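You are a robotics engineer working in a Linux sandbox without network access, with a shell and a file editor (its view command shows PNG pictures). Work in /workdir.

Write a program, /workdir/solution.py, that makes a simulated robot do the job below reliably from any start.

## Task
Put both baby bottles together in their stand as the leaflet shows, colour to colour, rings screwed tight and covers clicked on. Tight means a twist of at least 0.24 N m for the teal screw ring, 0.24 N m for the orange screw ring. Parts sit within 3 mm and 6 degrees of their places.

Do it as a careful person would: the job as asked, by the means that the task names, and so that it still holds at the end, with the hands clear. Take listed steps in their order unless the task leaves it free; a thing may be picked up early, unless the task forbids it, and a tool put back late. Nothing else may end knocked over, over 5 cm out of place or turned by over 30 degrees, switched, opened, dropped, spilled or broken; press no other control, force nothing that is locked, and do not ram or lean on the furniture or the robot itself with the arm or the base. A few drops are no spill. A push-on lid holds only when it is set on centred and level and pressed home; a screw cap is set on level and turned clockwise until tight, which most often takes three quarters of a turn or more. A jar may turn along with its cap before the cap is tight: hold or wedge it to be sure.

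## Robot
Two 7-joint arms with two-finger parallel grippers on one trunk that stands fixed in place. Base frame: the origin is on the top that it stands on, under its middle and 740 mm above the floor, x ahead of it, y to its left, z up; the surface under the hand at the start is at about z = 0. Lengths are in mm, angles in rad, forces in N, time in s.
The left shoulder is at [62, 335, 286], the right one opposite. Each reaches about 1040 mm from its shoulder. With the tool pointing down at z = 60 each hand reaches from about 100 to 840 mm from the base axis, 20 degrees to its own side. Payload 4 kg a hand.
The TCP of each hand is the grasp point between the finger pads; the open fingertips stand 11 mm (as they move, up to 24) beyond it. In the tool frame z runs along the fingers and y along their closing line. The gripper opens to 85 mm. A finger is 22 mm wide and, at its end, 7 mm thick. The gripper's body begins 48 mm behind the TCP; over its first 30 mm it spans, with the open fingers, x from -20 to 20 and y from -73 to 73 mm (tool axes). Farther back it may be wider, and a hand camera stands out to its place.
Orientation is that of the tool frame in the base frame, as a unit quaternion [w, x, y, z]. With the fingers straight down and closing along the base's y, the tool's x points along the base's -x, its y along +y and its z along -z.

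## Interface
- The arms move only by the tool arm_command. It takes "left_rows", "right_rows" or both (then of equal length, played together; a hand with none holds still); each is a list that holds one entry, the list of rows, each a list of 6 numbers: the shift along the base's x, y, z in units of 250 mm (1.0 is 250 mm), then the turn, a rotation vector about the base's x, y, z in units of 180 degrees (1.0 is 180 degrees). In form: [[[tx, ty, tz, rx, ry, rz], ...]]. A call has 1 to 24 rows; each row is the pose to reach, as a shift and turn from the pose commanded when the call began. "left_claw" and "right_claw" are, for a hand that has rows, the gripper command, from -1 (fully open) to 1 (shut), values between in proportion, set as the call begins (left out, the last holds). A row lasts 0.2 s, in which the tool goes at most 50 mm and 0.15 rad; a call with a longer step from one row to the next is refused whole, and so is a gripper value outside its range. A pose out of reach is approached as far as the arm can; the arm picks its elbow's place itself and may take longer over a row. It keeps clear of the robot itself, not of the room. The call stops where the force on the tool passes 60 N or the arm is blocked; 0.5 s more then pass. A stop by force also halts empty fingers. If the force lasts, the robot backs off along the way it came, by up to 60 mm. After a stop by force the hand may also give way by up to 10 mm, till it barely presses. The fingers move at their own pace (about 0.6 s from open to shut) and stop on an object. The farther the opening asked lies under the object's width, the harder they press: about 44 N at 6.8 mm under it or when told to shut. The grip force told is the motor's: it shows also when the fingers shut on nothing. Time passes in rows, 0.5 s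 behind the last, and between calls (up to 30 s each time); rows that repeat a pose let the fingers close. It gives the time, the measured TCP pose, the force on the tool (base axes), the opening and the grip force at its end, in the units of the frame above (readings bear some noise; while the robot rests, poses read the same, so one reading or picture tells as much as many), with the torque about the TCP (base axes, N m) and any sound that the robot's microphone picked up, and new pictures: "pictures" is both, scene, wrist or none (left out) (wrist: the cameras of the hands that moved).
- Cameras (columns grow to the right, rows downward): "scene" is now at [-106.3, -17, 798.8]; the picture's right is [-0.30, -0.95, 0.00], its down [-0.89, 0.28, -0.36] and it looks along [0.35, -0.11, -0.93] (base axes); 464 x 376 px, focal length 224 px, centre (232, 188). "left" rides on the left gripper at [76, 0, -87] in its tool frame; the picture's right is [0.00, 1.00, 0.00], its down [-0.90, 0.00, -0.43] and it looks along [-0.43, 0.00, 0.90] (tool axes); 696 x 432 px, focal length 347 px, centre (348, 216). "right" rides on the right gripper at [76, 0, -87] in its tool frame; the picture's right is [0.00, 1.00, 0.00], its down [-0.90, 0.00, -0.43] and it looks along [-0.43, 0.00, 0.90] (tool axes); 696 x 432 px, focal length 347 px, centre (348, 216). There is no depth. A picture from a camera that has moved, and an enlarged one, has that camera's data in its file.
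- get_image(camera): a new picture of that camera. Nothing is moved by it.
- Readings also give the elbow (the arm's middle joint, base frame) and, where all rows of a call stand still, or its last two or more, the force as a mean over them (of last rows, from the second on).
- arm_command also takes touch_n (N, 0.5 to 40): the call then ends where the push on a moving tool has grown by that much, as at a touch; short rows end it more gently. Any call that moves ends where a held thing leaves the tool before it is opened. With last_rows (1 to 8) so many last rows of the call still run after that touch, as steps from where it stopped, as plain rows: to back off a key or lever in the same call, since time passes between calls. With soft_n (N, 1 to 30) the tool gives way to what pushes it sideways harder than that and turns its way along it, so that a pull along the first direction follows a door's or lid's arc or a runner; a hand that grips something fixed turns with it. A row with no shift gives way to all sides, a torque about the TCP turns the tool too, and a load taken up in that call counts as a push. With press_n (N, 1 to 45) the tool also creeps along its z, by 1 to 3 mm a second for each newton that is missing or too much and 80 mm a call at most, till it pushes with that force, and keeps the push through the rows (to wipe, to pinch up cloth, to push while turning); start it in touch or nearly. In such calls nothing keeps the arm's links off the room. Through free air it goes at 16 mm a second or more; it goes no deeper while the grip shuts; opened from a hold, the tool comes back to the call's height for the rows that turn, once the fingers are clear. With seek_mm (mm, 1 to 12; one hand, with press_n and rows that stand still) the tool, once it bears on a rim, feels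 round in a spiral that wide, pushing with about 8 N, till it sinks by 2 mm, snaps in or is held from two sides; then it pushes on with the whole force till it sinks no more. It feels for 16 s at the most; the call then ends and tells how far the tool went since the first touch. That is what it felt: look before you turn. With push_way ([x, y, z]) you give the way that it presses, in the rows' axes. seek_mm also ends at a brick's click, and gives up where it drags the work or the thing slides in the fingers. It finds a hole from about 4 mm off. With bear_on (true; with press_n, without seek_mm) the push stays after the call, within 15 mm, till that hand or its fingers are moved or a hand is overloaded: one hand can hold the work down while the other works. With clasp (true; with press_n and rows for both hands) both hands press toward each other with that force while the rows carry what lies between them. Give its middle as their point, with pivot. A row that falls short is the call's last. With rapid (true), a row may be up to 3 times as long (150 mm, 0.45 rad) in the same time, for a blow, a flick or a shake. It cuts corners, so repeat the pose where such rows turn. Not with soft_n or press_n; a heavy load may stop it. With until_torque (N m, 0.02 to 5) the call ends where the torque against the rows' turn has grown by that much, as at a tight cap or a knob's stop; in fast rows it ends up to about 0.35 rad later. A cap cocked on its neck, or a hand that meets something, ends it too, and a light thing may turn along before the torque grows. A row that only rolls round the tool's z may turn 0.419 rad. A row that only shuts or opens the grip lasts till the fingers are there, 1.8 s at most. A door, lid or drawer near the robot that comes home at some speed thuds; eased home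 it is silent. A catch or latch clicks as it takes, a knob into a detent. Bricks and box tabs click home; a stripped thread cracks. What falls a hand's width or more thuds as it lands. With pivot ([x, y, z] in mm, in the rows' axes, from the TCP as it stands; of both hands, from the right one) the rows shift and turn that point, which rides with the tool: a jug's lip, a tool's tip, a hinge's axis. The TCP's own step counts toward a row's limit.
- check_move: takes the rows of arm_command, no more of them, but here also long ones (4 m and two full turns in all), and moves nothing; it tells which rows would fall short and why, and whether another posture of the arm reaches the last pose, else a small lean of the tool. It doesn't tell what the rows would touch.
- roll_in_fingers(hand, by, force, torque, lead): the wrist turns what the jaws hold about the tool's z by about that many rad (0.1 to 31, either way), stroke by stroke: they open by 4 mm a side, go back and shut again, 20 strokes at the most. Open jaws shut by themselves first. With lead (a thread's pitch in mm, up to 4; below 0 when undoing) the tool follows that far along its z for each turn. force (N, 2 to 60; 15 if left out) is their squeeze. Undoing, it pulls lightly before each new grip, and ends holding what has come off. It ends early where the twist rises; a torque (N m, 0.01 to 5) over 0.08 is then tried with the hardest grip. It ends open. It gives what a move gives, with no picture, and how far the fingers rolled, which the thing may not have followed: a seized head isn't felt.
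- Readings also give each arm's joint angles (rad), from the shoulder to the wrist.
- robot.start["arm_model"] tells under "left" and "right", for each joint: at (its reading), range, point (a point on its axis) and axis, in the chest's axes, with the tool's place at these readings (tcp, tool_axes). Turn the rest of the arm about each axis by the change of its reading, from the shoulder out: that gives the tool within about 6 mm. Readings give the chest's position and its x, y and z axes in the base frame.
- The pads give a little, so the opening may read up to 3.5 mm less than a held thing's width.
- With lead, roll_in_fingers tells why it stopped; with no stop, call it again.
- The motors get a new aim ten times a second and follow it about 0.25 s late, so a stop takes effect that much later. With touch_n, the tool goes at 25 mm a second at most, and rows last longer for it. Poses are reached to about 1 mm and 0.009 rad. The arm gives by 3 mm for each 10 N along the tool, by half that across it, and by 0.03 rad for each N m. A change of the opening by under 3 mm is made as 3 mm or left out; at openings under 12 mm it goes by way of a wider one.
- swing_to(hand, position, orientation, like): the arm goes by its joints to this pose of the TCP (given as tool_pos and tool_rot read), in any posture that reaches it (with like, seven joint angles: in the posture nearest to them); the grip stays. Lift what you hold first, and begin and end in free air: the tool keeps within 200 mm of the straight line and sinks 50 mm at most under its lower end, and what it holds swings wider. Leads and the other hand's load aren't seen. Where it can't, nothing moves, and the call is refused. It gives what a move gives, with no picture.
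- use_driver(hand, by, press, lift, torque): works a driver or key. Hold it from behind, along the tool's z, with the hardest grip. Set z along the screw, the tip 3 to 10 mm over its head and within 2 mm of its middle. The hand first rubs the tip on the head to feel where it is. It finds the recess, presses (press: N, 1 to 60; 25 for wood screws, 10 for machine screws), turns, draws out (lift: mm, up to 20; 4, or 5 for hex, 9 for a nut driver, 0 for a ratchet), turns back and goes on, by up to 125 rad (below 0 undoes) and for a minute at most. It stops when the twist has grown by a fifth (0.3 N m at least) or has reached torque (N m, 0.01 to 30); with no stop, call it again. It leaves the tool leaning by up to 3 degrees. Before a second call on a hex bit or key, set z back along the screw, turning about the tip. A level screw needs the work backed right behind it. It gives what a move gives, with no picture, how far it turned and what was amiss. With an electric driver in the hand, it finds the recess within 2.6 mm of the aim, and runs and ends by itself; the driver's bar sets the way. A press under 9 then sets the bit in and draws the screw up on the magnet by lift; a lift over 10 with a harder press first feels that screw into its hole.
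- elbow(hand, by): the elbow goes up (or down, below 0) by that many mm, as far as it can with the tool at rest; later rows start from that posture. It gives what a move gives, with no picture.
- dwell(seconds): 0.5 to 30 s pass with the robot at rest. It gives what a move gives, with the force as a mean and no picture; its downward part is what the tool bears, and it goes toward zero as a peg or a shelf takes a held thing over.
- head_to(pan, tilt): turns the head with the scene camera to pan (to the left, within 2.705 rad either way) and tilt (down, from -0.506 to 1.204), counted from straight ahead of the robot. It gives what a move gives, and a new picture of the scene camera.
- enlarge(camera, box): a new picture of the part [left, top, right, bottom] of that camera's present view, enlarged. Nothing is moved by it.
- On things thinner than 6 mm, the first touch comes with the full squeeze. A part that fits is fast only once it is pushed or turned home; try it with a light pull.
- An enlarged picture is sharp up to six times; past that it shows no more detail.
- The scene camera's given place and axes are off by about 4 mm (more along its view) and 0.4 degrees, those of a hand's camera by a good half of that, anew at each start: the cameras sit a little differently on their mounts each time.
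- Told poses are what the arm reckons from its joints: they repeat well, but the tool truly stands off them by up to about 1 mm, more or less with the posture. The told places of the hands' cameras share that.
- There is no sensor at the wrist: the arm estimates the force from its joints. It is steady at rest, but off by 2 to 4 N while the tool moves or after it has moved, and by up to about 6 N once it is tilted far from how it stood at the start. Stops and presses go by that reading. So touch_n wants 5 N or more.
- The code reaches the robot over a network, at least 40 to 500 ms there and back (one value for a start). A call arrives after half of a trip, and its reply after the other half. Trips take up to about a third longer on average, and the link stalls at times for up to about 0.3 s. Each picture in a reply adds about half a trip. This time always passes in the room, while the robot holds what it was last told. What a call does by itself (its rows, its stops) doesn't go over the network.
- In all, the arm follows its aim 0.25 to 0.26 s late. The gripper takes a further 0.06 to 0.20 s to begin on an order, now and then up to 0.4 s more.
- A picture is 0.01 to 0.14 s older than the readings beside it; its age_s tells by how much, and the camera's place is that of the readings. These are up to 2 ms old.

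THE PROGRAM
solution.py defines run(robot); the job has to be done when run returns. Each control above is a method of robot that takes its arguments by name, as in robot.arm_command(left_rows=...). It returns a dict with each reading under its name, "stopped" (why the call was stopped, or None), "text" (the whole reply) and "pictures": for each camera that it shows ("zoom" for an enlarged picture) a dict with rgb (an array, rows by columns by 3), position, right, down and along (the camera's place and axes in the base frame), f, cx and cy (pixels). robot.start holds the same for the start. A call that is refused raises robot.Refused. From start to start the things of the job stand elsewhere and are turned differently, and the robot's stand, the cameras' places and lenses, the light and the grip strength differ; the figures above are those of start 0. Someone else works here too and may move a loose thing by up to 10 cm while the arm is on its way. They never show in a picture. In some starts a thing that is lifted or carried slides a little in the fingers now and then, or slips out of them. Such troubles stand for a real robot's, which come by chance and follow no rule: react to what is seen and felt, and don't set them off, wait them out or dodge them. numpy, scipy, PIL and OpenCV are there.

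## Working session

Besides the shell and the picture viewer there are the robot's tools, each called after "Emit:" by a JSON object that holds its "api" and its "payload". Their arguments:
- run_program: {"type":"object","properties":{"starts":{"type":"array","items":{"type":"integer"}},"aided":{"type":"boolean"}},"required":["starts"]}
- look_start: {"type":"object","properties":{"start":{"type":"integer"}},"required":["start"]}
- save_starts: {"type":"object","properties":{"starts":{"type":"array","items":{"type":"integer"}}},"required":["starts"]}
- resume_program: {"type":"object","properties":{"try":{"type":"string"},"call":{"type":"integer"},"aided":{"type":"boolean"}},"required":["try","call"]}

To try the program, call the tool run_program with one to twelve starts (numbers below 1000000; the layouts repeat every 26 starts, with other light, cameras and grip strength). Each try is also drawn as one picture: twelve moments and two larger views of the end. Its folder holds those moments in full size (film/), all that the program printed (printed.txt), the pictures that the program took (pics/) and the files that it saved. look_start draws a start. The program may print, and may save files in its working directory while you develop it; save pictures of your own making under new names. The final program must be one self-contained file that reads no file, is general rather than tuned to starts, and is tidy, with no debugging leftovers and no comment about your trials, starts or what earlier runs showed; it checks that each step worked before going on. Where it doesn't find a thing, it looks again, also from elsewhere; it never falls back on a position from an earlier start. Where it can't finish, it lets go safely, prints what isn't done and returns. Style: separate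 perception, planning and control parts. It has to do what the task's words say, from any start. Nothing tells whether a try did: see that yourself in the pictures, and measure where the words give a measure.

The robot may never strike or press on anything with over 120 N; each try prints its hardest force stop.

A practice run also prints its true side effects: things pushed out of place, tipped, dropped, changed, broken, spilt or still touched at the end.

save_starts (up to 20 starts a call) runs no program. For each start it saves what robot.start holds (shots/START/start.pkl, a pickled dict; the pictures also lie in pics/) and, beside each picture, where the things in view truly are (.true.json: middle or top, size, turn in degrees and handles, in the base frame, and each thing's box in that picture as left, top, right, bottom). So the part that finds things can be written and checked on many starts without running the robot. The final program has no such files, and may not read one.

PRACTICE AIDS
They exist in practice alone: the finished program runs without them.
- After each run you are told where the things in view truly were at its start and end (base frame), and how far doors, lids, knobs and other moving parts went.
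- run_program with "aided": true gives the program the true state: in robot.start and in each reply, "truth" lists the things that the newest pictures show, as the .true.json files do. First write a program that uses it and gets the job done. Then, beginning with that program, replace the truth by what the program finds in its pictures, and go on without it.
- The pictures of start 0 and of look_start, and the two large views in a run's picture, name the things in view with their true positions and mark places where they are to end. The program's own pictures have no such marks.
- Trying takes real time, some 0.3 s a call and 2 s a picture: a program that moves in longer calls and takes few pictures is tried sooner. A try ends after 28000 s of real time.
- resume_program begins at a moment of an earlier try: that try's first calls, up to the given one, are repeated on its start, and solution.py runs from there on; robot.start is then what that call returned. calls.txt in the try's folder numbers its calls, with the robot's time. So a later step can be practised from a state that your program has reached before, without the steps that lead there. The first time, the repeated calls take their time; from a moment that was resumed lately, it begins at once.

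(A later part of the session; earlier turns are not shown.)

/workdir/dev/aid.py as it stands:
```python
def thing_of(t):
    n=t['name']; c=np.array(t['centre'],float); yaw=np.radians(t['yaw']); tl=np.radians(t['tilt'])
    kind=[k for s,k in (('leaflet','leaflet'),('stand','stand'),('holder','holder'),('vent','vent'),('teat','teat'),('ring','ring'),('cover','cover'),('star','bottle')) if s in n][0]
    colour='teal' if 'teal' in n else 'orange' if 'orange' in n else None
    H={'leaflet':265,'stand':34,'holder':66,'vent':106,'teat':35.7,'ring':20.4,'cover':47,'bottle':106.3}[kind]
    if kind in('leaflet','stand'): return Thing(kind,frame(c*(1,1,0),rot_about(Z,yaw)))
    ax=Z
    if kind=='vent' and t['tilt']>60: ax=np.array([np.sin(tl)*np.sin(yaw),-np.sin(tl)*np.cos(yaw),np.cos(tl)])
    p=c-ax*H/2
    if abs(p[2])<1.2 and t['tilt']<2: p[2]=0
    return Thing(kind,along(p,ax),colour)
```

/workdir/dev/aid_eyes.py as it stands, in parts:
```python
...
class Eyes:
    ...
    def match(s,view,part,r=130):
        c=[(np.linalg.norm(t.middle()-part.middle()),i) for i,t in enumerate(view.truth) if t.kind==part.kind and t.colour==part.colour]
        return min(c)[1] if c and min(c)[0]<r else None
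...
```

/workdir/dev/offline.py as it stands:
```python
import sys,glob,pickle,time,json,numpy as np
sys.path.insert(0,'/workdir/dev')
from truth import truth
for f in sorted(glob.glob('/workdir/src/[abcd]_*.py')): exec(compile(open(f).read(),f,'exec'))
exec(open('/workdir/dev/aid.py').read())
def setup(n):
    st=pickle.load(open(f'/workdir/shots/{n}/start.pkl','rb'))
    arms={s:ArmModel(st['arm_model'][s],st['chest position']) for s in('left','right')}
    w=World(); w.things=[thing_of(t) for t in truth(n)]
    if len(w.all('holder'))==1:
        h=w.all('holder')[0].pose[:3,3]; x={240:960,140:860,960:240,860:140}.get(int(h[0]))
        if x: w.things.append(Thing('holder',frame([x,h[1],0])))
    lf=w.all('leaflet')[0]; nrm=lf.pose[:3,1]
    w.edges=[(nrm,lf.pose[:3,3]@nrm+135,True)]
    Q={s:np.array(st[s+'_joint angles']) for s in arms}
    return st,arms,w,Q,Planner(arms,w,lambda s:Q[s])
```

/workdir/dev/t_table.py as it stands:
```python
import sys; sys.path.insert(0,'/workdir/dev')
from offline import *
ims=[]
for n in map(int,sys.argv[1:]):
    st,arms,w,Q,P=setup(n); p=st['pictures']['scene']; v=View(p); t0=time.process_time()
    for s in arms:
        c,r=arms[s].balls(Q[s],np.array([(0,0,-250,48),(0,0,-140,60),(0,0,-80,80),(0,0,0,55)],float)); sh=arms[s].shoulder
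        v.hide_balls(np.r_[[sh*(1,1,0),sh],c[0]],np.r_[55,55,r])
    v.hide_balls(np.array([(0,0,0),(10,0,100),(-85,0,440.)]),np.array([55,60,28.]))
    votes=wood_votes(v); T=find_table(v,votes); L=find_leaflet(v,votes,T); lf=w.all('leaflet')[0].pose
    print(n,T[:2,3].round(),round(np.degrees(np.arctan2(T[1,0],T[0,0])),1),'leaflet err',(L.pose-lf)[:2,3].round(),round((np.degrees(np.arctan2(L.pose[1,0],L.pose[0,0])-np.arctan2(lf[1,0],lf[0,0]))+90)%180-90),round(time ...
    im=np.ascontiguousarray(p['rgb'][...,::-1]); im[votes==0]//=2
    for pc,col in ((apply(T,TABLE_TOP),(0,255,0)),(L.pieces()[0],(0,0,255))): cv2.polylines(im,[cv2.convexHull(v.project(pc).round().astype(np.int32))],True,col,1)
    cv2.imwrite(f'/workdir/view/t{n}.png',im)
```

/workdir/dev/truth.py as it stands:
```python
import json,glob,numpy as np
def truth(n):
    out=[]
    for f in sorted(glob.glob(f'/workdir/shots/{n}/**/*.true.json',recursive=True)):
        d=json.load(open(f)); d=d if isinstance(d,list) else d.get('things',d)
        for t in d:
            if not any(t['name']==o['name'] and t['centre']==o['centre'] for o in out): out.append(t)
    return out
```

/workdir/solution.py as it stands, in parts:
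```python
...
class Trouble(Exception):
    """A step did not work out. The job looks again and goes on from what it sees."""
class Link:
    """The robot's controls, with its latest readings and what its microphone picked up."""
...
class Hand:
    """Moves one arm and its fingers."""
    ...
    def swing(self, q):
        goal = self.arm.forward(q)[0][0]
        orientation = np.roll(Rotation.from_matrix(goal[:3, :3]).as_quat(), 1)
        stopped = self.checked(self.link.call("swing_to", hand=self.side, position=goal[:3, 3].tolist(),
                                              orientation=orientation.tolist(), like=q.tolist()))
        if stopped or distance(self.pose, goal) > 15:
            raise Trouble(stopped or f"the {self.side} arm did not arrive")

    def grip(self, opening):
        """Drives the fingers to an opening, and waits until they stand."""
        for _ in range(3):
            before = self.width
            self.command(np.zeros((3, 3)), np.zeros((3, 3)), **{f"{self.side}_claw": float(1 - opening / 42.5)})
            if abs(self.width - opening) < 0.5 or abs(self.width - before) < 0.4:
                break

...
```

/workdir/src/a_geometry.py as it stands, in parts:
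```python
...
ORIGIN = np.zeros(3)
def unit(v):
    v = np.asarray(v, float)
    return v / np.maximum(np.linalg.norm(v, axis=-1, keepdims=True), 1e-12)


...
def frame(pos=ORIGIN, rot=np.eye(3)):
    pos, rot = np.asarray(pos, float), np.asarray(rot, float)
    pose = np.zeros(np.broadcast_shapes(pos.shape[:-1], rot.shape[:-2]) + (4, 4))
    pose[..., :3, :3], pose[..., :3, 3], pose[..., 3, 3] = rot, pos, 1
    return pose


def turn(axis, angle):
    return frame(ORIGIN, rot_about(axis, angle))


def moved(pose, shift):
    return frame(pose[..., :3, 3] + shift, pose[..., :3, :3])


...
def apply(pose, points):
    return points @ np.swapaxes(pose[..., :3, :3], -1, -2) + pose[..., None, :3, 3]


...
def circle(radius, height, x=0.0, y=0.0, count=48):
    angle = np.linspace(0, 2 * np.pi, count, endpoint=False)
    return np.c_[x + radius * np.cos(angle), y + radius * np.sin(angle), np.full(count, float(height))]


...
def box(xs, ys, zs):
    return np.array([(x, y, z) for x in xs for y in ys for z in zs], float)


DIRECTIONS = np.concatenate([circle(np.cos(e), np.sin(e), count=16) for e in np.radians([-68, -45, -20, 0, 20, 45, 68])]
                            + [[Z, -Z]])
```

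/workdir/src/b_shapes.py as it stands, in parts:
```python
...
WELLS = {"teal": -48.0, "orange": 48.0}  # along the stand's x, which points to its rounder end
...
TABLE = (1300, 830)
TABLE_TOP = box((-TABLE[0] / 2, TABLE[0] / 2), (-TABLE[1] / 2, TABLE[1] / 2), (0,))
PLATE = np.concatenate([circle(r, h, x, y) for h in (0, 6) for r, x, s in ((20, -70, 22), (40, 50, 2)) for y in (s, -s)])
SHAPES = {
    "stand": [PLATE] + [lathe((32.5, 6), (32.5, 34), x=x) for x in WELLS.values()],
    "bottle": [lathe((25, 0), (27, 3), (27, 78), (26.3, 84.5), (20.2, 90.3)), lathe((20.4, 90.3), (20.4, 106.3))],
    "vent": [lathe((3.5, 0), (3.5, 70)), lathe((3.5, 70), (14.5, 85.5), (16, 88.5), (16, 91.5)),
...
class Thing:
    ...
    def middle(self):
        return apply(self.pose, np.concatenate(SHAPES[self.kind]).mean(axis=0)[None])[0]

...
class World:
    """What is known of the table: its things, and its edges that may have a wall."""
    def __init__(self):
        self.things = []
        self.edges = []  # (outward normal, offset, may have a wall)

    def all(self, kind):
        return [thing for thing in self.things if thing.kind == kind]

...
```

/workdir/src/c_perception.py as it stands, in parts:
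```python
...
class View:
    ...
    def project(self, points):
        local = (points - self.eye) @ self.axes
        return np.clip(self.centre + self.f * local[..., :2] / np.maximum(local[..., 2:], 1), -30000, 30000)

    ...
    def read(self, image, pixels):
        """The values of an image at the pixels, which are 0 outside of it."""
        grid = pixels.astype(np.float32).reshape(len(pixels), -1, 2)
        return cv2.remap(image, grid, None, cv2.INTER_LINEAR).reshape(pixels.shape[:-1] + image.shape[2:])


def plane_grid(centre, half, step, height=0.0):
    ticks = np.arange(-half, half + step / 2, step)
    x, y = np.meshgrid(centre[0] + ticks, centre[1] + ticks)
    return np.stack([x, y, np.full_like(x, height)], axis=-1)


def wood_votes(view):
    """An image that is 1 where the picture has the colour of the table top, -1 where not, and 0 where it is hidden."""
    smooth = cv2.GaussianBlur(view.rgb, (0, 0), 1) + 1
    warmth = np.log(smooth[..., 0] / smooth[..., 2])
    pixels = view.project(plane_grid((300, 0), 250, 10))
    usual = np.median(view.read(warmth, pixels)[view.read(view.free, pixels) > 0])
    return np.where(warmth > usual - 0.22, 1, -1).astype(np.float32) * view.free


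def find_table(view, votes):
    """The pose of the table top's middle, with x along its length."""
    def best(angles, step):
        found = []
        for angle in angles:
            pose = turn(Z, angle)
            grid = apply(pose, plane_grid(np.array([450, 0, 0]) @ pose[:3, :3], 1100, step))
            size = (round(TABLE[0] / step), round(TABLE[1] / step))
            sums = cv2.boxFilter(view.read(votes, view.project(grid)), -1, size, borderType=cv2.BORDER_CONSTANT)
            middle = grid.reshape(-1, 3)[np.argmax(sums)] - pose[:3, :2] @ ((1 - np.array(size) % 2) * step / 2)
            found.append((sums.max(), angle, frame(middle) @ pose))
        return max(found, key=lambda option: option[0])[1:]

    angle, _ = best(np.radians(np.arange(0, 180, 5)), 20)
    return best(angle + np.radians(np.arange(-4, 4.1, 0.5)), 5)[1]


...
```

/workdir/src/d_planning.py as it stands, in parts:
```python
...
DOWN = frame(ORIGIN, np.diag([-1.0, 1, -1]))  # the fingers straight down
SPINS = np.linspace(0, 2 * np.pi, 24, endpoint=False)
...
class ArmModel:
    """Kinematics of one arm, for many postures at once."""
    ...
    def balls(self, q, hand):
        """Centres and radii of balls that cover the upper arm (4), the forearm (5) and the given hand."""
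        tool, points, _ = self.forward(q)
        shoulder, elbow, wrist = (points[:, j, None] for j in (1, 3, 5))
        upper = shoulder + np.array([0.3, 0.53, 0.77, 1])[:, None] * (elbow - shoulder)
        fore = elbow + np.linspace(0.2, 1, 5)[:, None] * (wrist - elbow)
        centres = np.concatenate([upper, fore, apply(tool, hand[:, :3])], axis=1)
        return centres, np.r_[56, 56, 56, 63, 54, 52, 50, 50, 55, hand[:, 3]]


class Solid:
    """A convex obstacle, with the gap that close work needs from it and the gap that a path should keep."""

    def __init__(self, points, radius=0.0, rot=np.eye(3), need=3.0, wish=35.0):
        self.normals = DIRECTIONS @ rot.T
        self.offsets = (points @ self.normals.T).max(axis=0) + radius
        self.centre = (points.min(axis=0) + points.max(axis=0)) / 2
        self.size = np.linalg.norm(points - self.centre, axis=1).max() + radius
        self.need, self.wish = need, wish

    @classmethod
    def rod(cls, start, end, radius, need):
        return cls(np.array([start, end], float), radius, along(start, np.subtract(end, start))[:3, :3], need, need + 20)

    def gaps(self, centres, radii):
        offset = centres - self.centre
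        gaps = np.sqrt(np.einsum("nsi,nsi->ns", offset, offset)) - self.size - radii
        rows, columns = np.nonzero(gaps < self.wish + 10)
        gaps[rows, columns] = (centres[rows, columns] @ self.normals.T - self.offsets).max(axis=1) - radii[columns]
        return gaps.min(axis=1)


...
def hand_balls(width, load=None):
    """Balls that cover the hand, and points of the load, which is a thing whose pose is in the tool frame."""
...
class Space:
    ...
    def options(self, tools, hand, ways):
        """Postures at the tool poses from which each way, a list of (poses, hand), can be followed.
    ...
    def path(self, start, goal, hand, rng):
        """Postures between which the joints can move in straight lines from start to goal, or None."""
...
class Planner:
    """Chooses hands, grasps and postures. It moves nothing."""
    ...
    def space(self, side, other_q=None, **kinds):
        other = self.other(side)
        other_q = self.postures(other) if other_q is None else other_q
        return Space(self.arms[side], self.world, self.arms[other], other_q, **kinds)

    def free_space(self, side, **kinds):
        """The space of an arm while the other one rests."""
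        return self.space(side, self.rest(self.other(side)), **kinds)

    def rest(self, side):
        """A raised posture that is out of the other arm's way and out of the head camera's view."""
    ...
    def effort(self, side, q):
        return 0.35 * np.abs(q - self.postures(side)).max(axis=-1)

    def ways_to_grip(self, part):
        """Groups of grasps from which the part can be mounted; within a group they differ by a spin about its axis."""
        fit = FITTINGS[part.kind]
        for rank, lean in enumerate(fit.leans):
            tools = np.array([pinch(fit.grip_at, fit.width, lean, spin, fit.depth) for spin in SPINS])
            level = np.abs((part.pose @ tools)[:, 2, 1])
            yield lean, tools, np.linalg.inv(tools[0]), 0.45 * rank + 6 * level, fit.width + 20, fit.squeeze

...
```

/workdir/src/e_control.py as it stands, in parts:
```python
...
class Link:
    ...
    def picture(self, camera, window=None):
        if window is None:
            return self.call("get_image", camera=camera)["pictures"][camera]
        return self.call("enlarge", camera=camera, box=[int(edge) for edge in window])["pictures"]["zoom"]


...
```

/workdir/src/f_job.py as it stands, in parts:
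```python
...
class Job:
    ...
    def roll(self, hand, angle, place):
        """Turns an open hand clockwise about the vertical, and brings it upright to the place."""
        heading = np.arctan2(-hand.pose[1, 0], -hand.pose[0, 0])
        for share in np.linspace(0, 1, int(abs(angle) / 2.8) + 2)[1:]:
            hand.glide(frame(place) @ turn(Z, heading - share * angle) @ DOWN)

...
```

View /workdir/view/v.png

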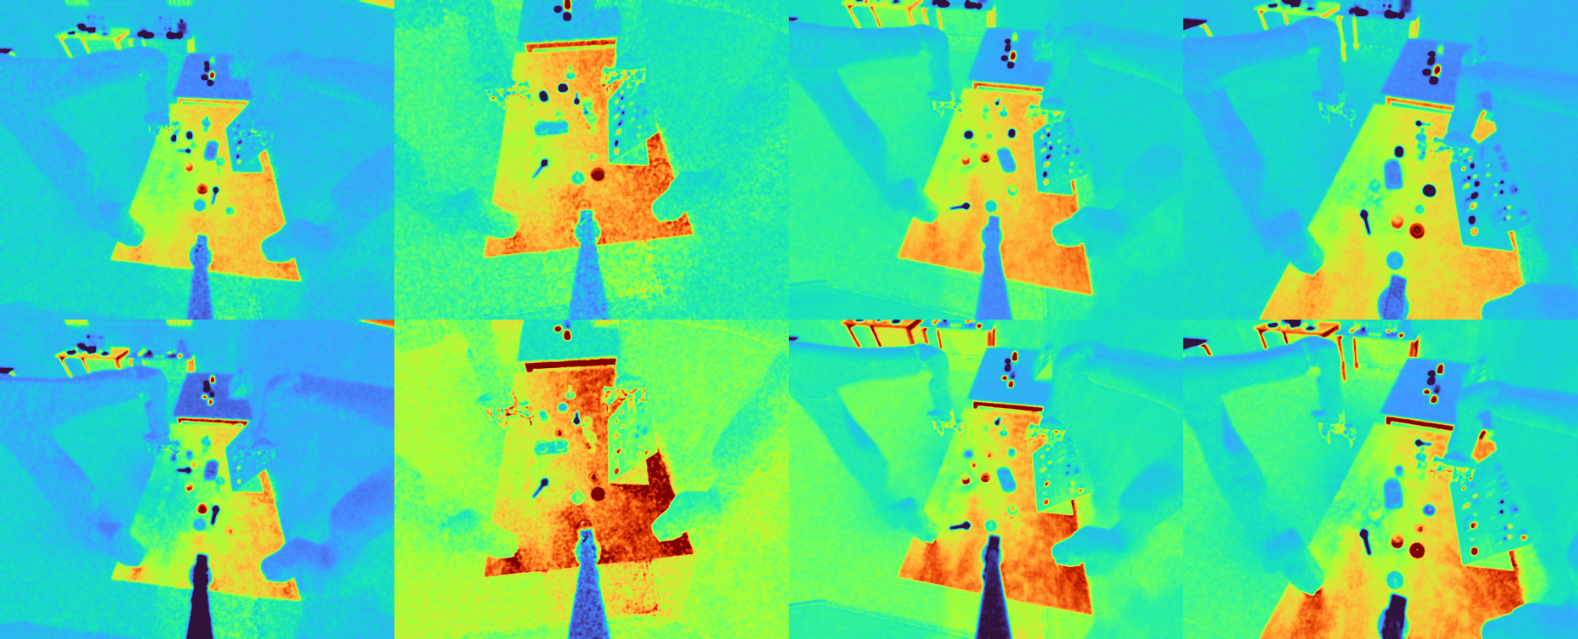

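```bash
cd /workdir; python3 - <<'E'
s=open('/workdir/src/c_perception.py').read()
a=s.index("    warmth = np.log"); b=s.index("def find_table")
s=s[:a]+'''    red = np.log(smooth[..., 0] / smooth[..., 1])
    pixels = view.project(plane_grid((300, 0), 250, 10))
    wood, room = np.median(view.read(red, pixels)[view.read(view.free, pixels) > 0]), np.percentile(red, 45)
    return np.where(red > (wood + room) / 2, 1, -1).astype(np.float32) * view.free


'''+s[b:]
open('/workdir/src/c_perception.py','w').write(s)
E
OMP_NUM_THREADS=1 python3 dev/t_table.py $(seq 0 39) | paste - - 
```

```text
0 [ 302. -187.] 90.0 leaflet err [-8.  6.] 1 0.4	1 [583.   1.] -0.5 leaflet err [-4. -7.] 1 0.3
2 [507.  23.] 0.5 leaflet err [ 6. 22.] 5 0.3	3 [602.  -2.] 0.0 leaflet err [ 8. -6.] 4 0.3
4 [593.   5.] -1.0 leaflet err [ 2. -3.] -1 0.3	5 [498.  12.] 0.0 leaflet err [0. 8.] 3 0.3
6 [502. -18.] 0.0 leaflet err [ 6. -6.] -3 0.3	7 [512.   4.] 1.5 leaflet err [1. 0.] 0 0.3
8 [567.   6.] 1.5 leaflet err [-3. -2.] -1 0.3	9 [702. -18.] 0.0 leaflet err [-2. -6.] -2 0.3
10 [598.   1.] -0.5 leaflet err [ 4. -2.] 1 0.4	11 [602.  18.] 0.0 leaflet err [ 4. 22.] 5 0.4
12 [597.  -5.] 179.0 leaflet err [ 2. -7.] 1 0.3	13 [598.  -2.] 0.0 leaflet err [ 2. -0.] 0 0.3
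14 [603.   6.] -0.5 leaflet err [9. 2.] 1 0.3	15 [362. -52.] 90.0 leaflet err [ 4. -5.] 0 0.4
16 [603.  -1.] 0.5 leaflet err [ 5. -7.] -1 0.4	17 [552.  -2.] 0.0 leaflet err [ 6. -8.] 0 0.4
18 [552.  -4.] -1.0 leaflet err [ 8. -7.] 1 0.4	19 [608.  -5.] 1.0 leaflet err [ 7. -5.] 0 0.4
20 [508.  -8.] 0.0 leaflet err [10. -0.] -2 0.4	21 [358. 138.] 45.0 leaflet err [-3.  3.] -1 0.4
22 [498.   1.] 178.5 leaflet err [ 0. -3.] 1 0.4	23 [ 351. -142.] 89.5 leaflet err [-12.  -0.] 0 0.4
24 [508.  -7.] 0.5 leaflet err [8. 5.] -2 0.4	25 [362.  48.] 90.0 leaflet err [ 6. -7.] 0 0.4
26 [ 302. -197.] 90.0 leaflet err [-8.  4.] 1 0.4	27 [593.   5.] -1.0 leaflet err [3. 3.] 2 0.4
28 [498.   8.] 0.0 leaflet err [-2. -0.] 1 0.4	29 [602.   9.] 0.5 leaflet err [5. 1.] 3 0.4
30 [603.   4.] -1.5 leaflet err [2. 8.] 2 0.4	31 [502.   2.] 0.0 leaflet err [-2. -8.] 3 0.4
32 [508.  -7.] 0.5 leaflet err [ 8. -1.] -2 0.4	33 [508.  -7.] 0.5 leaflet err [11.  2.] 1 0.4
34 [503.  -2.] 0.5 leaflet err [1. 5.] 0 0.4	35 [598.  -6.] 0.5 leaflet err [ 3. -5.] -6 0.4
36 [603.   6.] -0.5 leaflet err [ 9. -3.] 1 0.4	37 [592.  -4.] -0.5 leaflet err [ 2. -2.] 3 0.4
38 [597. -10.] -1.0 leaflet err [  2. -12.] 3 0.5	39 [598.  -8.] 0.0 leaflet err [ 2. -4.] -2 0.4
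```

```bash
cd /workdir; cat > src/c_perception.py <<'E'
# ======================================================================================================================
# Perception: the shapes are fitted to the edges in the pictures
# ======================================================================================================================

OPPONENT = np.array([[1 / 3, 1, 0], [1 / 3, -1, -1], [1 / 3, 0, 1]])  # brightness, red over green, blue over green
BRIGHT = np.array([1.6, 0, 0])
CONTRASTS = {  # of each thing to the table top, in those three channels
    ("vent", None): (0.25, -0.66, 0.57), ("ring", "teal"): (0.2, -0.8, 0.2), ("ring", "orange"): (0.3, 0.25, -0.55),
    ("cover", "teal"): (0.23, -0.49, 0.2), ("holder", None): (0.8, -0.17, 0.13), ("teat", None): (0.5, -0.13, -0.1),
    ("stand", None): (0.05, -0.22, 0.21), ("cover", "orange"): (0.24, 0.06, -0.11), ("bottle", None): (0.2, -0.11, 0.09),
    ("leaflet", None): (0.7, -0.17, 0.1), ("table", None): (-0.2, 0.18, -0.08), ("fingers", None): (-0.9, -0.2, 0.2),
}
SOUGHT = list(CONTRASTS)[:9]
CIRCLES = {  # edges on the upper face: radius (below 0 round a hole), height, x, and whether they show in brightness
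    "bottle": [(20.2, 106.3, 0, True), (-18.2, 106.3, 0, True)],
    "stand": [(radius, 34, x, True) for radius in (32.5, -29.6) for x in WELLS.values()],
    "ring": [(-16, 20.4, 0, False)],
}

# How far a fit may move a thing: along and about the axes of a pivot.
ON_TABLE = (15, 15, 0.8, 0.002, 0.002, 0.3)
ON_STAND = (10, 10, 0.8, 0.004, 0.004, 0.001)
SET_ON = (5, 5, 3, 0.06, 0.06, 0.001)
IN_HAND = (5, 0.4, 5, 0.01, 0.08, 0.01)


class View:
    """A picture with its camera."""

    def __init__(self, picture, correction=ORIGIN):
        self.eye = np.array(picture["position"]) + correction
        self.axes = Rotation.from_matrix(np.c_[picture["right"], picture["down"], picture["along"]]).as_matrix()
        self.f, self.centre = picture["f"], np.array([picture["cx"], picture["cy"]]) - 0.5
        self.rgb = cv2.GaussianBlur(picture["rgb"].astype(np.float32), (0, 0), 0.7)
        self.colour = cv2.transform(np.log(self.rgb + 12), OPPONENT.T)
        self.held = []  # convex pieces that are in front of all else
        self.robot = []  # convex pieces that hide what is behind them

    def project(self, points):
        local = (points - self.eye) @ self.axes
        return np.clip(self.centre + self.f * local[..., :2] / np.maximum(local[..., 2:], 1), -30000, 30000)

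    def depth(self, points):
        return (points - self.eye) @ self.axes[:, 2]

    def covered(self, pieces, margin=0):
        """A mask of the outlines of convex pieces."""
        mask = np.zeros(self.rgb.shape[:2], np.uint8)
        for piece in pieces:
            if self.depth(piece).max() > 10:
                hull = cv2.convexHull(self.project(piece).round().astype(np.int32))
                cv2.fillConvexPoly(mask, hull, 1)
                cv2.polylines(mask, [hull], True, 1, 2 * margin + 1)
        return mask

    def free(self, things=(), before=None):
        """A mask of what neither the robot nor the things hide; of these only what is nearer than a point counts."""
        pieces = self.robot + [piece for thing in things for piece in thing.pieces()]
        if before is not None:
            pieces = [piece for piece in pieces if self.range(piece.mean(axis=0)) < self.range(before)]
        return 1 - self.covered(self.held + pieces, 2)

    def range(self, point):
        return np.linalg.norm(point - self.eye)

    def read(self, image, pixels):
        """The values of an image at the pixels, which are 0 outside of it."""
        grid = pixels.astype(np.float32).reshape(len(pixels), -1, 2)
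        return cv2.remap(image, grid, None, cv2.INTER_LINEAR).reshape(pixels.shape[:-1] + image.shape[2:])


def mosaic(tiles):
    """Joins enlarged pictures of one view."""
    f = tiles[0]["f"]
    scales = [f / tile["f"] for tile in tiles]
    corners = np.array([-scale * np.array([tile["cx"], tile["cy"]]) for tile, scale in zip(tiles, scales)])
    origin = corners.min(axis=0)
    size = (corners.max(axis=0) - origin + tiles[0]["rgb"].shape[1::-1]).astype(int)
    rgb = np.zeros((size[1], size[0], 3), np.uint8)
    for tile, scale, corner in zip(tiles, scales, corners):
        warp = np.c_[scale * np.eye(2), corner - origin + (scale - 1) / 2]
        cv2.warpAffine(tile["rgb"], warp, tuple(size), rgb, borderMode=cv2.BORDER_TRANSPARENT)
    return {**tiles[0], "rgb": rgb, "cx": -origin[0], "cy": -origin[1]}


def contrast(thing):
    return np.array(CONTRASTS.get((thing.kind, thing.colour)) or CONTRASTS[thing.kind, None])


class Outline:
    """Points on the edges that a thing shows, with their normals in the picture and the change of colour across them."""

    def __init__(self, view, thing, pieces=None):
        self.view, pieces = view, pieces or thing.pieces()
        spacing = np.linalg.norm(np.ptp(np.concatenate(pieces), axis=0)) / 45
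        loops = [piece[cv2.convexHull(view.project(piece).astype(np.float32), returnPoints=False)[:, 0]] for piece in pieces]
        hulls = [self.sides(loop) for loop in loops]
        tint = contrast(thing) / np.square([0.35, 0.06, 0.06])
        tint, found = tint / (tint @ contrast(thing)), []
        for loop, hull in zip(loops, hulls):
            points, normals = self.walk(loop, spacing)
            outer = np.ones(len(points), bool)
            for inward, offsets in (other for other in hulls if other is not hull):
                outer &= (view.project(points) @ inward.T - offsets).max(axis=1) > 0.7
            found.append((points[outer], normals[outer], np.tile(tint, (outer.sum(), 1))))
        self.outer = sum(len(points) for points, _, _ in found)
        for radius, height, x, bright in CIRCLES.get(thing.kind, ()):
            loop = apply(thing.pose, circle(abs(radius), height, x))
            if unit(view.eye - loop[0]) @ thing.pose[:3, 2] > 0.25:
                points, normals = self.walk(loop[::-1], spacing)
                found.append((points, normals * np.sign(radius), np.tile(BRIGHT if bright else tint, (len(points), 1))))
        self.points, self.normals, self.tints = (np.concatenate(column) for column in zip(*found))

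    def sides(self, loop):
        """The outward normals and the offsets of a convex loop's sides in the picture."""
        pixels = self.view.project(loop)
        normals = unit((np.roll(pixels, -1, axis=0) - pixels) @ [[0, -1], [1, 0]])
        return normals, (normals * pixels).sum(axis=1)

    def walk(self, loop, spacing):
        steps = np.roll(loop, -1, axis=0) - loop
        lengths = np.linalg.norm(np.cross(steps, unit(loop - self.view.eye)), axis=1)
        ends = np.cumsum(lengths)
        at = np.arange(spacing / 2, ends[-1], spacing)
        side = np.searchsorted(ends, at)
        return loop[side] + steps[side] * (1 - (ends[side] - at) / lengths[side])[:, None], self.sides(loop)[0][side]

    def steps(self, pixels, half):
        """How strongly the colour changes as it should, across the edges at pixels of the shape (points, places, 2)."""
        across = half * self.normals[:, None]
        change = self.view.read(self.view.colour, pixels - across) - self.view.read(self.view.colour, pixels + across)
        return np.maximum(np.einsum("npc,nc->np", change, self.tints), 0)


@dataclass
class Match:
    pose: np.ndarray
    score: float  # the share of the edges in sight that the picture bears out
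    shown: float  # the share of the edges that are in sight

    def holds(self, score=0.55, shown=0.4):
        return self.score > score and self.shown > shown

    def worth(self):
        return self.score * min(1, self.shown + 0.35)


def in_sight(view, free, pixels):
    inside = np.all((pixels > 2) & (pixels < np.array(free.shape[::-1]) - 3), axis=-1)
    return inside & (view.read(free, pixels) > 0)


def scan(view, thing, free, shifts):
    """The best match among shifts of a thing."""
    outline = Outline(view, thing)
    pixels = view.project(outline.points[:, None] + shifts)
    half = max(1.2, 0.6 * np.linalg.norm(shifts[1] - shifts[0]) * view.f / view.range(thing.middle()))
    sight = in_sight(view, free, pixels)
    sums = (np.minimum(outline.steps(pixels, half) / 0.5, 1) * sight).sum(axis=0)
    scores = sums / (sight.sum(axis=0) + 0.15 * len(sight))
    best = np.argmax(scores - 0.002 * np.linalg.norm(shifts, axis=1))
    return Match(moved(thing.pose, shifts[best]), scores[best], sight[:, best].mean())


def fit(view, thing, free, slack, pivot=None, shape=None):
    """Draws a thing onto the edges next to its own."""
    pivot = frame(thing.middle()) if pivot is None else pivot
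    local, change, offsets = np.linalg.inv(pivot) @ thing.pose, np.zeros(6), np.arange(-8.0, 9)
    prior = 1 / np.square(slack)
    for spread in (3.5, 2.5, 2, 1.5, 1.2, 1.2, 1.2, 0):
        pose = pivot @ frame(change[:3], Rotation.from_rotvec(change[3:]).as_matrix()) @ local
        outline = Outline(view, replace(thing, pose=pose), shape and [apply(pose, piece) for piece in shape])
        pixels = view.project(outline.points)
        sight = in_sight(view, free, pixels)
        steps = outline.steps(pixels[:, None] + offsets[:, None] * outline.normals[:, None], 1.1) * sight[:, None]
        if not spread or sight.sum() < 8:
            return Match(pose, np.minimum(steps[:, 8] / 0.35, 1).sum() / max(8, sight.sum()), sight.mean())
        votes = steps**2 * np.exp(-offsets**2 / (2 * spread**2))
        misses = votes @ offsets / (votes.sum(axis=1) + 1e-6)
        weights = np.minimum(votes.sum(axis=1) / 0.2, 1) / (1 + (misses / spread)**2) * 150 / len(pixels)
        rays = np.c_[outline.normals, -((pixels - view.centre) * outline.normals).sum(axis=1) / view.f]
        pulls = (rays * view.f / np.maximum(view.depth(outline.points), 1)[:, None]) @ view.axes.T @ pivot[:3, :3]
        arms = (outline.points - pivot[:3, 3]) @ pivot[:3, :3] - change[:3]
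        jac = np.c_[pulls, np.cross(arms, pulls)]
        change += np.linalg.solve((jac.T * weights) @ jac + np.diag(prior), jac.T @ (weights * misses) - prior * change)


def locate(view, thing, free, poses, reach, slack, pivot=None):
    """The best match of a thing near one of the poses. It is sought within reach, level or in the pivot's x-z plane."""
    step = max(reach / 8, 1.5 * view.range(thing.middle()) / view.f)
    shifts = plane_grid(ORIGIN, reach, step).reshape(-1, 3)
    shifts = shifts if pivot is None else shifts[:, [0, 2, 1]] @ pivot[:3, :3].T
    rough = sorted((scan(view, replace(thing, pose=pose), free, shifts) for pose in poses), key=Match.worth, reverse=True)
    return max((fit(view, replace(thing, pose=match.pose), free, slack, pivot) for match in rough[:3]), key=Match.worth)


def plane_grid(centre, half, step):
    ticks = step * np.arange(-(half // step), half // step + 1)
    x, y = np.meshgrid(centre[0] + ticks, centre[1] + ticks)
    return np.stack([x, y, np.zeros_like(x)], axis=-1)


def wood_votes(view):
    """An image that is 1 where the picture has the colour of the table top, -1 where not, and 0 where it is hidden."""
    red, free = np.log((view.rgb[..., 0] + 1) / (view.rgb[..., 1] + 1)), view.free()
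    pixels = view.project(plane_grid((300, 0), 250, 10))
    wood, room = np.median(view.read(red, pixels)[view.read(free, pixels) > 0]), np.percentile(red, 45)
    return np.where(red > (wood + room) / 2, 1, -1).astype(np.float32) * free


def find_table(view, votes):
    """The table, with x along its length."""
    def best(angles, step):
        found = []
        for angle in angles:
            pose = turn(Z, angle)
            grid = apply(pose, plane_grid(450 * pose[0, :3], 1100, step))
            weighted = view.read(votes, view.project(grid)) / np.maximum(view.depth(grid) / 1000, 0.5)**3
            size = (round(TABLE[0] / step), round(TABLE[1] / step))
            sums = cv2.boxFilter(weighted, -1, size, borderType=cv2.BORDER_CONSTANT)
            found.append((sums.max(), angle, frame(grid.reshape(-1, 3)[np.argmax(sums)]) @ pose))
        return max(found, key=lambda option: option[0])[1:]

    angle, _ = best(np.radians(np.arange(0, 180, 5)), 20)
    return Thing("table", best(angle + np.radians(np.arange(-4, 4.1, 0.5)), 5)[1])


def find_leaflet(view, votes, table):
    """The leaflet, where it best explains what covers the table top."""
    gains = np.where(votes > 0, -1, -votes * view.covered(table.pieces()))

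    def gain(place):
        leaflet = Thing("leaflet", table.pose @ frame([*place[:2], 0]) @ turn(Z, place[2] + np.pi * (place[1] < 0)))
        return (view.covered(leaflet.pieces()) * gains).sum(), tuple(place), leaflet

    best = max(gain((x, y, 0)) for x in range(-400, 401, 50) for y in (-300, -240, -180, 180, 240, 300))
    for step in (24, 12, 12, 6):
        best = max(gain(place) for place in best[1] + box((-step, 0, step), (-step, 0, step), (-step / 200, 0, step / 200)))
    return best[2]


class Eyes:
    """Keeps the world in line with the pictures."""

    def __init__(self, world):
        self.world = world

    def room(self, view):
        """Finds the table and the leaflet. The table stands in a corner: behind the leaflet and on its right."""
        votes = wood_votes(view)
        table = find_table(view, votes)
        leaflet = find_leaflet(view, votes, table)
        for _ in range(2):
            table.pose = fit(view, table, view.free([leaflet]), (30, 30, 0.1, 0.001, 0.001, 0.03)).pose
        self.world.things = [leaflet] + [thing for thing in self.world.things if thing.kind != "leaflet"]
        self.world.table, facing = table, leaflet.pose[:3, 0] + leaflet.pose[:3, 1]
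        self.world.edges = [(normal, table.pose[:3, 3] @ normal + length / 2, normal @ facing > 0)
                            for axis, length in zip(table.pose[:3, :2].T, TABLE) for normal in (axis, -axis)]


E
python3 - <<'E'
s=open('/workdir/src/b_shapes.py').read()
s=s.replace('TABLE_TOP = box((-TABLE[0] / 2, TABLE[0] / 2), (-TABLE[1] / 2, TABLE[1] / 2), (0,))\n','')
s=s.replace('SHAPES = {\n','SHAPES = {\n    "table": [box((-1, 1), (-1, 1), (0,)) * (*TABLE, 0) / 2],\n')
s=s.replace("        self.things = []\n","        self.table, self.things = None, []\n")
open('/workdir/src/b_shapes.py','w').write(s)
d=open('/workdir/src/d_planning.py').read()
d=d.replace('''class Solid:
''','''def robot_pieces(arm, q, hand=True):
    """Convex pieces that cover an arm with its column, and the mast."""
    centres, radii = arm.balls(q, np.array([(0, 0, -250, 48), (0, 0, -140, 60), (0, 0, -80, 80), (0, 0, 0, 55)], float))
    chains = [(np.r_[[arm.shoulder * (1, 1, 0), arm.shoulder], centres[0]], np.r_[55, 55, radii])[:],
              (np.array([(0, 0, 0), (10, 0, 100), (-85, 0, 440.0)]), np.array([55, 60, 28]))]
    pieces = []
    for centres, radii in chains:
        balls = (centres[:, None] + radii[:, None, None] * DIRECTIONS)[:None if hand else 11]
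        pieces += list(np.concatenate([balls[1:], balls[:-1]], axis=1))
    return pieces


class Solid:
''',1)
open('/workdir/src/d_planning.py','w').write(d)
E
cat > dev/t_table.py <<'E'
import sys; sys.path.insert(0,'/workdir/dev')
from offline import *
for n in map(int,sys.argv[1:]):
    st,arms,w,Q,P=setup(n); p=st['pictures']['scene']; v=View(p); t0=time.process_time()
    v.robot=[x for s in arms for x in robot_pieces(arms[s],Q[s])]
    W=World(); Eyes(W).room(v); T=W.table.pose; L=W.things[0]; lf=w.all('leaflet')[0].pose
    print(n,T[:2,3].round(),round(np.degrees(np.arctan2(T[1,0],T[0,0])),1),'lf',(L.pose-lf)[:2,3].round(),round((np.degrees(np.arctan2(L.pose[1,0],L.pose[0,0])-np.arctan2(lf[1,0],lf[0,0]))+180)%360-180),[(tuple(e[0][:2].round().astype(int).tolist()),round(e[1])) for e in W.edges if e[2]])
E
OMP_NUM_THREADS=1 python3 dev/t_table.py $(seq 0 39) | paste - - 
```

```text
0 [ 302. -197.] 89.9 lf [-5.  3.] 1 [((0, -1), 847), ((1, 0), 717)]	1 [596.   2.] -0.2 lf [-7. -4.] 2 [((1, 0), 1246), ((0, 1), 419)]
2 [504.  25.] 0.4 lf [ 8. 24.] 3 [((1, 0), 1154), ((0, 1), 436)]	3 [603.   2.] -0.3 lf [  8. -16.] 0 [((1, 0), 1253), ((0, 1), 420)]
4 [598.   9.] -0.3 lf [ 0. -5.] 0 [((1, 0), 1248), ((0, 1), 427)]	5 [498.  16.] 0.2 lf [ 3. 10.] 3 [((1, 0), 1148), ((0, 1), 429)]
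6 [505. -15.] -0.1 lf [ 7. -5.] -1 [((-1, 0), 145), ((0, -1), 429)]	7 [500.   1.] -0.4 lf [4. 3.] 2 [((-1, 0), 150), ((0, -1), 411)]
8 [482.  -5.] -0.3 lf [-1.  1.] 0 [((-1, 0), 168), ((0, -1), 418)]	9 [594. -15.] -0.2 lf [ 1. -5.] -2 [((-1, 0), 56), ((0, -1), 427)]
10 [597.   9.] -0.2 lf [1. 1.] 1 [((1, 0), 1247), ((0, 1), 427)]	11 [599.  21.] 0.3 lf [-2. 14.] 2 [((1, 0), 1249), ((0, 1), 432)]
12 [599.   3.] -0.2 lf [ 2. -4.] 5 [((1, 0), 1249), ((0, 1), 420)]	13 [598.  -0.] 0.0 lf [10. -4.] -2 [((-1, 0), 52), ((0, -1), 416)]
14 [602.  12.] -0.3 lf [9. 5.] 1 [((1, 0), 1252), ((0, 1), 430)]	15 [362. -57.] 89.9 lf [ 7. -8.] 0 [((0, -1), 706), ((1, 0), 777)]
16 [603.   8.] 0.3 lf [8. 0.] 2 [((1, 0), 1253), ((0, 1), 420)]	17 [551.   4.] -0.3 lf [ 4. -6.] 0 [((1, 0), 1201), ((0, 1), 421)]
18 [553.   3.] -0.5 lf [  2. -10.] 0 [((1, 0), 1203), ((0, 1), 423)]	19 [603.  -4.] 0.2 lf [ 6. -3.] 1 [((-1, 0), 47), ((0, -1), 421)]
20 [507.  -9.] -0.2 lf [ 6. -4.] -3 [((-1, 0), 143), ((0, -1), 422)]	21 [357. 140.] 45.0 lf [-3.  6.] 1 [((-1, -1), 299), ((1, -1), 568)]
22 [503.  12.] -0.2 lf [1. 4.] 1 [((1, 0), 1153), ((0, 1), 429)]	23 [ 351. -152.] 89.9 lf [-7.  4.] -2 [((0, -1), 801), ((1, 0), 766)]
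24 [505.  -5.] 0.1 lf [9. 0.] -2 [((-1, 0), 145), ((0, -1), 421)]	25 [363.  49.] 89.9 lf [10. -4.] 0 [((0, -1), 600), ((1, 0), 777)]
26 [ 302. -195.] 90.1 lf [-5.  9.] 1 [((0, -1), 846), ((1, 0), 716)]	27 [597.  10.] -0.2 lf [-1.  0.] 2 [((1, 0), 1247), ((0, 1), 427)]
28 [496.   6.] -0.2 lf [-6. -4.] 1 [((1, 0), 1146), ((0, 1), 423)]	29 [602.  12.] 0.4 lf [6. 2.] 3 [((1, 0), 1252), ((0, 1), 422)]
30 [599.  16.] -0.1 lf [7. 7.] 0 [((1, 0), 1249), ((0, 1), 432)]	31 [503.   3.] -0.1 lf [ 0. -6.] 3 [((1, 0), 1153), ((0, 1), 418)]
32 [505.  -4.] 0.0 lf [  9. -12.] -9 [((-1, 0), 145), ((0, -1), 420)]	33 [506.  -7.] 0.4 lf [ 9. -2.] 1 [((-1, 0), 144), ((0, -1), 426)]
34 [496.  -1.] 0.4 lf [2. 6.] 0 [((-1, 0), 154), ((0, -1), 419)]	35 [599.  -5.] 0.4 lf [-1. -3.] -8 [((-1, 0), 52), ((0, -1), 424)]
36 [605.  12.] 0.0 lf [ 8. -1.] 1 [((1, 0), 1255), ((0, 1), 427)]	37 [592.   0.] -0.6 lf [ -1. -11.] -1 [((1, 0), 1242), ((0, 1), 421)]
38 [595.  -3.] -0.6 lf [ 2. -8.] 3 [((1, 0), 1245), ((0, 1), 419)]	39 [598.  -6.] 0.1 lf [-2. -2.] 0 [((-1, 0), 52), ((0, -1), 423)]
```

```bash
cd /workdir; python3 - <<'E'
d=open('/workdir/src/d_planning.py').read()
a=d.index('def robot_pieces'); b=d.index('class Solid:')
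d=d[:a]+d[b:]
d=d.replace('''

class Solid:
''','''
    def pieces(self, q):
        """Convex pieces that cover the arm, from its column to the fingertips."""
        centres, radii = self.balls(q, np.array([(0, 0, -250, 48), (0, 0, -140, 60), (0, 0, -80, 80), (0, 0, 0, 55.0)]))
        return sleeve(np.r_[[self.shoulder * (1, 1, 0), self.shoulder], centres[0]], np.r_[55, 55, radii])


class Solid:
''',1).replace('hand[:, 3]]\n\n\n    def pieces','hand[:, 3]]\n\n    def pieces')
d=d.replace('''    def ways_to_grip(self, part):
''','''    def lookout(self, point):
        """An arm and a posture in which its camera has a point on the table well in view, or None."""
        for lean in (-0.2, 0.4, 0.9):
            tools, found = frame(point) @ turn(Z, SPINS) @ turn(Y, lean) @ DOWN @ frame(-250 * Z), []
            for side in self.arms:
                _, cost, (q,) = self.free_space(side).options(tools, hand_balls(85), [[]])
                found += zip(cost + self.effort(side, q), [side] * len(q), q)
            if found:
                return min(found, key=lambda option: option[0])[1:]
        return None

    def ways_to_grip(self, part):
''',1)
open('/workdir/src/d_planning.py','w').write(d)
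a=open('/workdir/src/a_geometry.py').read()
a+='''def sleeve(centres, radii):
    """Convex pieces, each the hull of two balls that follow one another."""
    balls = np.array(centres)[:, None] + np.array(radii)[:, None, None] * DIRECTIONS
    return list(np.concatenate([balls[1:], balls[:-1]], axis=1))


'''
open('/workdir/src/a_geometry.py','w').write(a)
c=open('/workdir/src/c_perception.py').read()
c=c.replace('''def contrast(thing):''','''def windows(view, table):
    """The parts of the picture that, enlarged, show the table in enough detail."""
    mask = view.covered([np.r_[piece, piece + 60 * Z] for piece in table.pieces()])
    left, top, width, height = cv2.boundingRect(mask)
    size = (np.array(mask.shape[::-1]) * view.f / 680).astype(int)
    xs, ys = (np.linspace(start, start + max(0, span - step), int(span / (step - 2)) + 1).astype(int)
              for start, span, step in zip((left, top), (width, height), size))
    return [(x, y, x + size[0], y + size[1]) for x in xs for y in ys if mask[y:y + size[1], x:x + size[0]].mean() > 0.02]


def contrast(thing):''')
open('/workdir/src/c_perception.py','w').write(c)
E
cat > dev/collect.py <<'E'
import pickle
MAST_PIECES = sleeve([(0, 0, 0), (10, 0, 100), (-85, 0, 440.0)], [55, 60, 28])
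def run(robot):
    link, world = Link(robot), World(); eyes=Eyes(world)
    arms = {side: ArmModel(model, robot.start["chest position"]) for side, model in robot.start["arm_model"].items()}
    hands = {side: Hand(link, side, arm) for side, arm in arms.items()}
    planner = Planner(arms, world, lambda side: hands[side].joints)
    N=[0]; TR=[]
    def save(pic,**k):
        d={a:b for a,b in pic.items() if a!='rgb'}; d['png']=cv2.imencode('.png',pic['rgb'])[1]; d.update(k); d['truth']=link.readings.get('truth')
        d['clock']=link.readings['clock']; d['Q']={s:h.joints for s,h in hands.items()}
        pickle.dump(d,open('view%03d.pkl'%N[0],'wb')); N[0]+=1
    def scene(pic):
        v=View(pic); v.robot=MAST_PIECES+[p for h in hands.values() for p in h.arm.pieces(h.joints)]; return v
    def travel(hand,q):
        way=planner.space(hand.side).path(hand.joints,q,hand.balls(),planner.rng)
        if not way: raise Trouble('no path')
        for p in way: hand.swing(p)
    pickle.dump({k:v for k,v in robot.start.items() if k!='pictures'},open('start.pkl','wb'))
    eyes.room(scene(robot.start['pictures']['scene']))
    for h in hands.values():
        try: travel(h,planner.rest(h.side))
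        except Trouble as t: print('PARK',h.side,t,h.joints,planner.rest(h.side))
    pic=link.picture('scene'); save(pic,where='scene'); v=scene(pic); eyes.room(v)
    W=windows(v,world.table); print(len(W),'tiles',world.table.pose[:2,3].round())
    tiles=[link.picture('scene',w) for w in W]
    save(mosaic(tiles),where='mosaic')
    rng=np.random.default_rng(int(abs(robot.start['left_tool_pos'][0]*10)))
    world.things+=[t for t in map(thing_of,robot.start['truth']) if t.kind!='leaflet']
    for i in rng.choice(len(world.things)-1,2,replace=False):
        o=planner.lookout(world.things[i+1].middle()*(1,1,0)+np.r_[rng.normal(0,40,2),0])
        if not o: print('no lookout',world.things[i+1].middle()); continue
        h=hands[o[0]]; g=hands[planner.other(o[0])]
        try:
            if np.abs(g.joints-planner.rest(g.side)).max()>0.15: travel(g,planner.rest(g.side))
            h.grip(rng.uniform(45,85)); travel(h,o[1]); save(link.picture(h.side),where='lookout',side=h.side,tool=h.pose,width=h.width)
        except Trouble as t: print('LOOK',t)
E
cat src/[a-e]_*.py dev/aid.py dev/collect.py > solution.py; python3 -c "exec(open('/workdir/solution.py').read())"
```

```text
(no output)
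```

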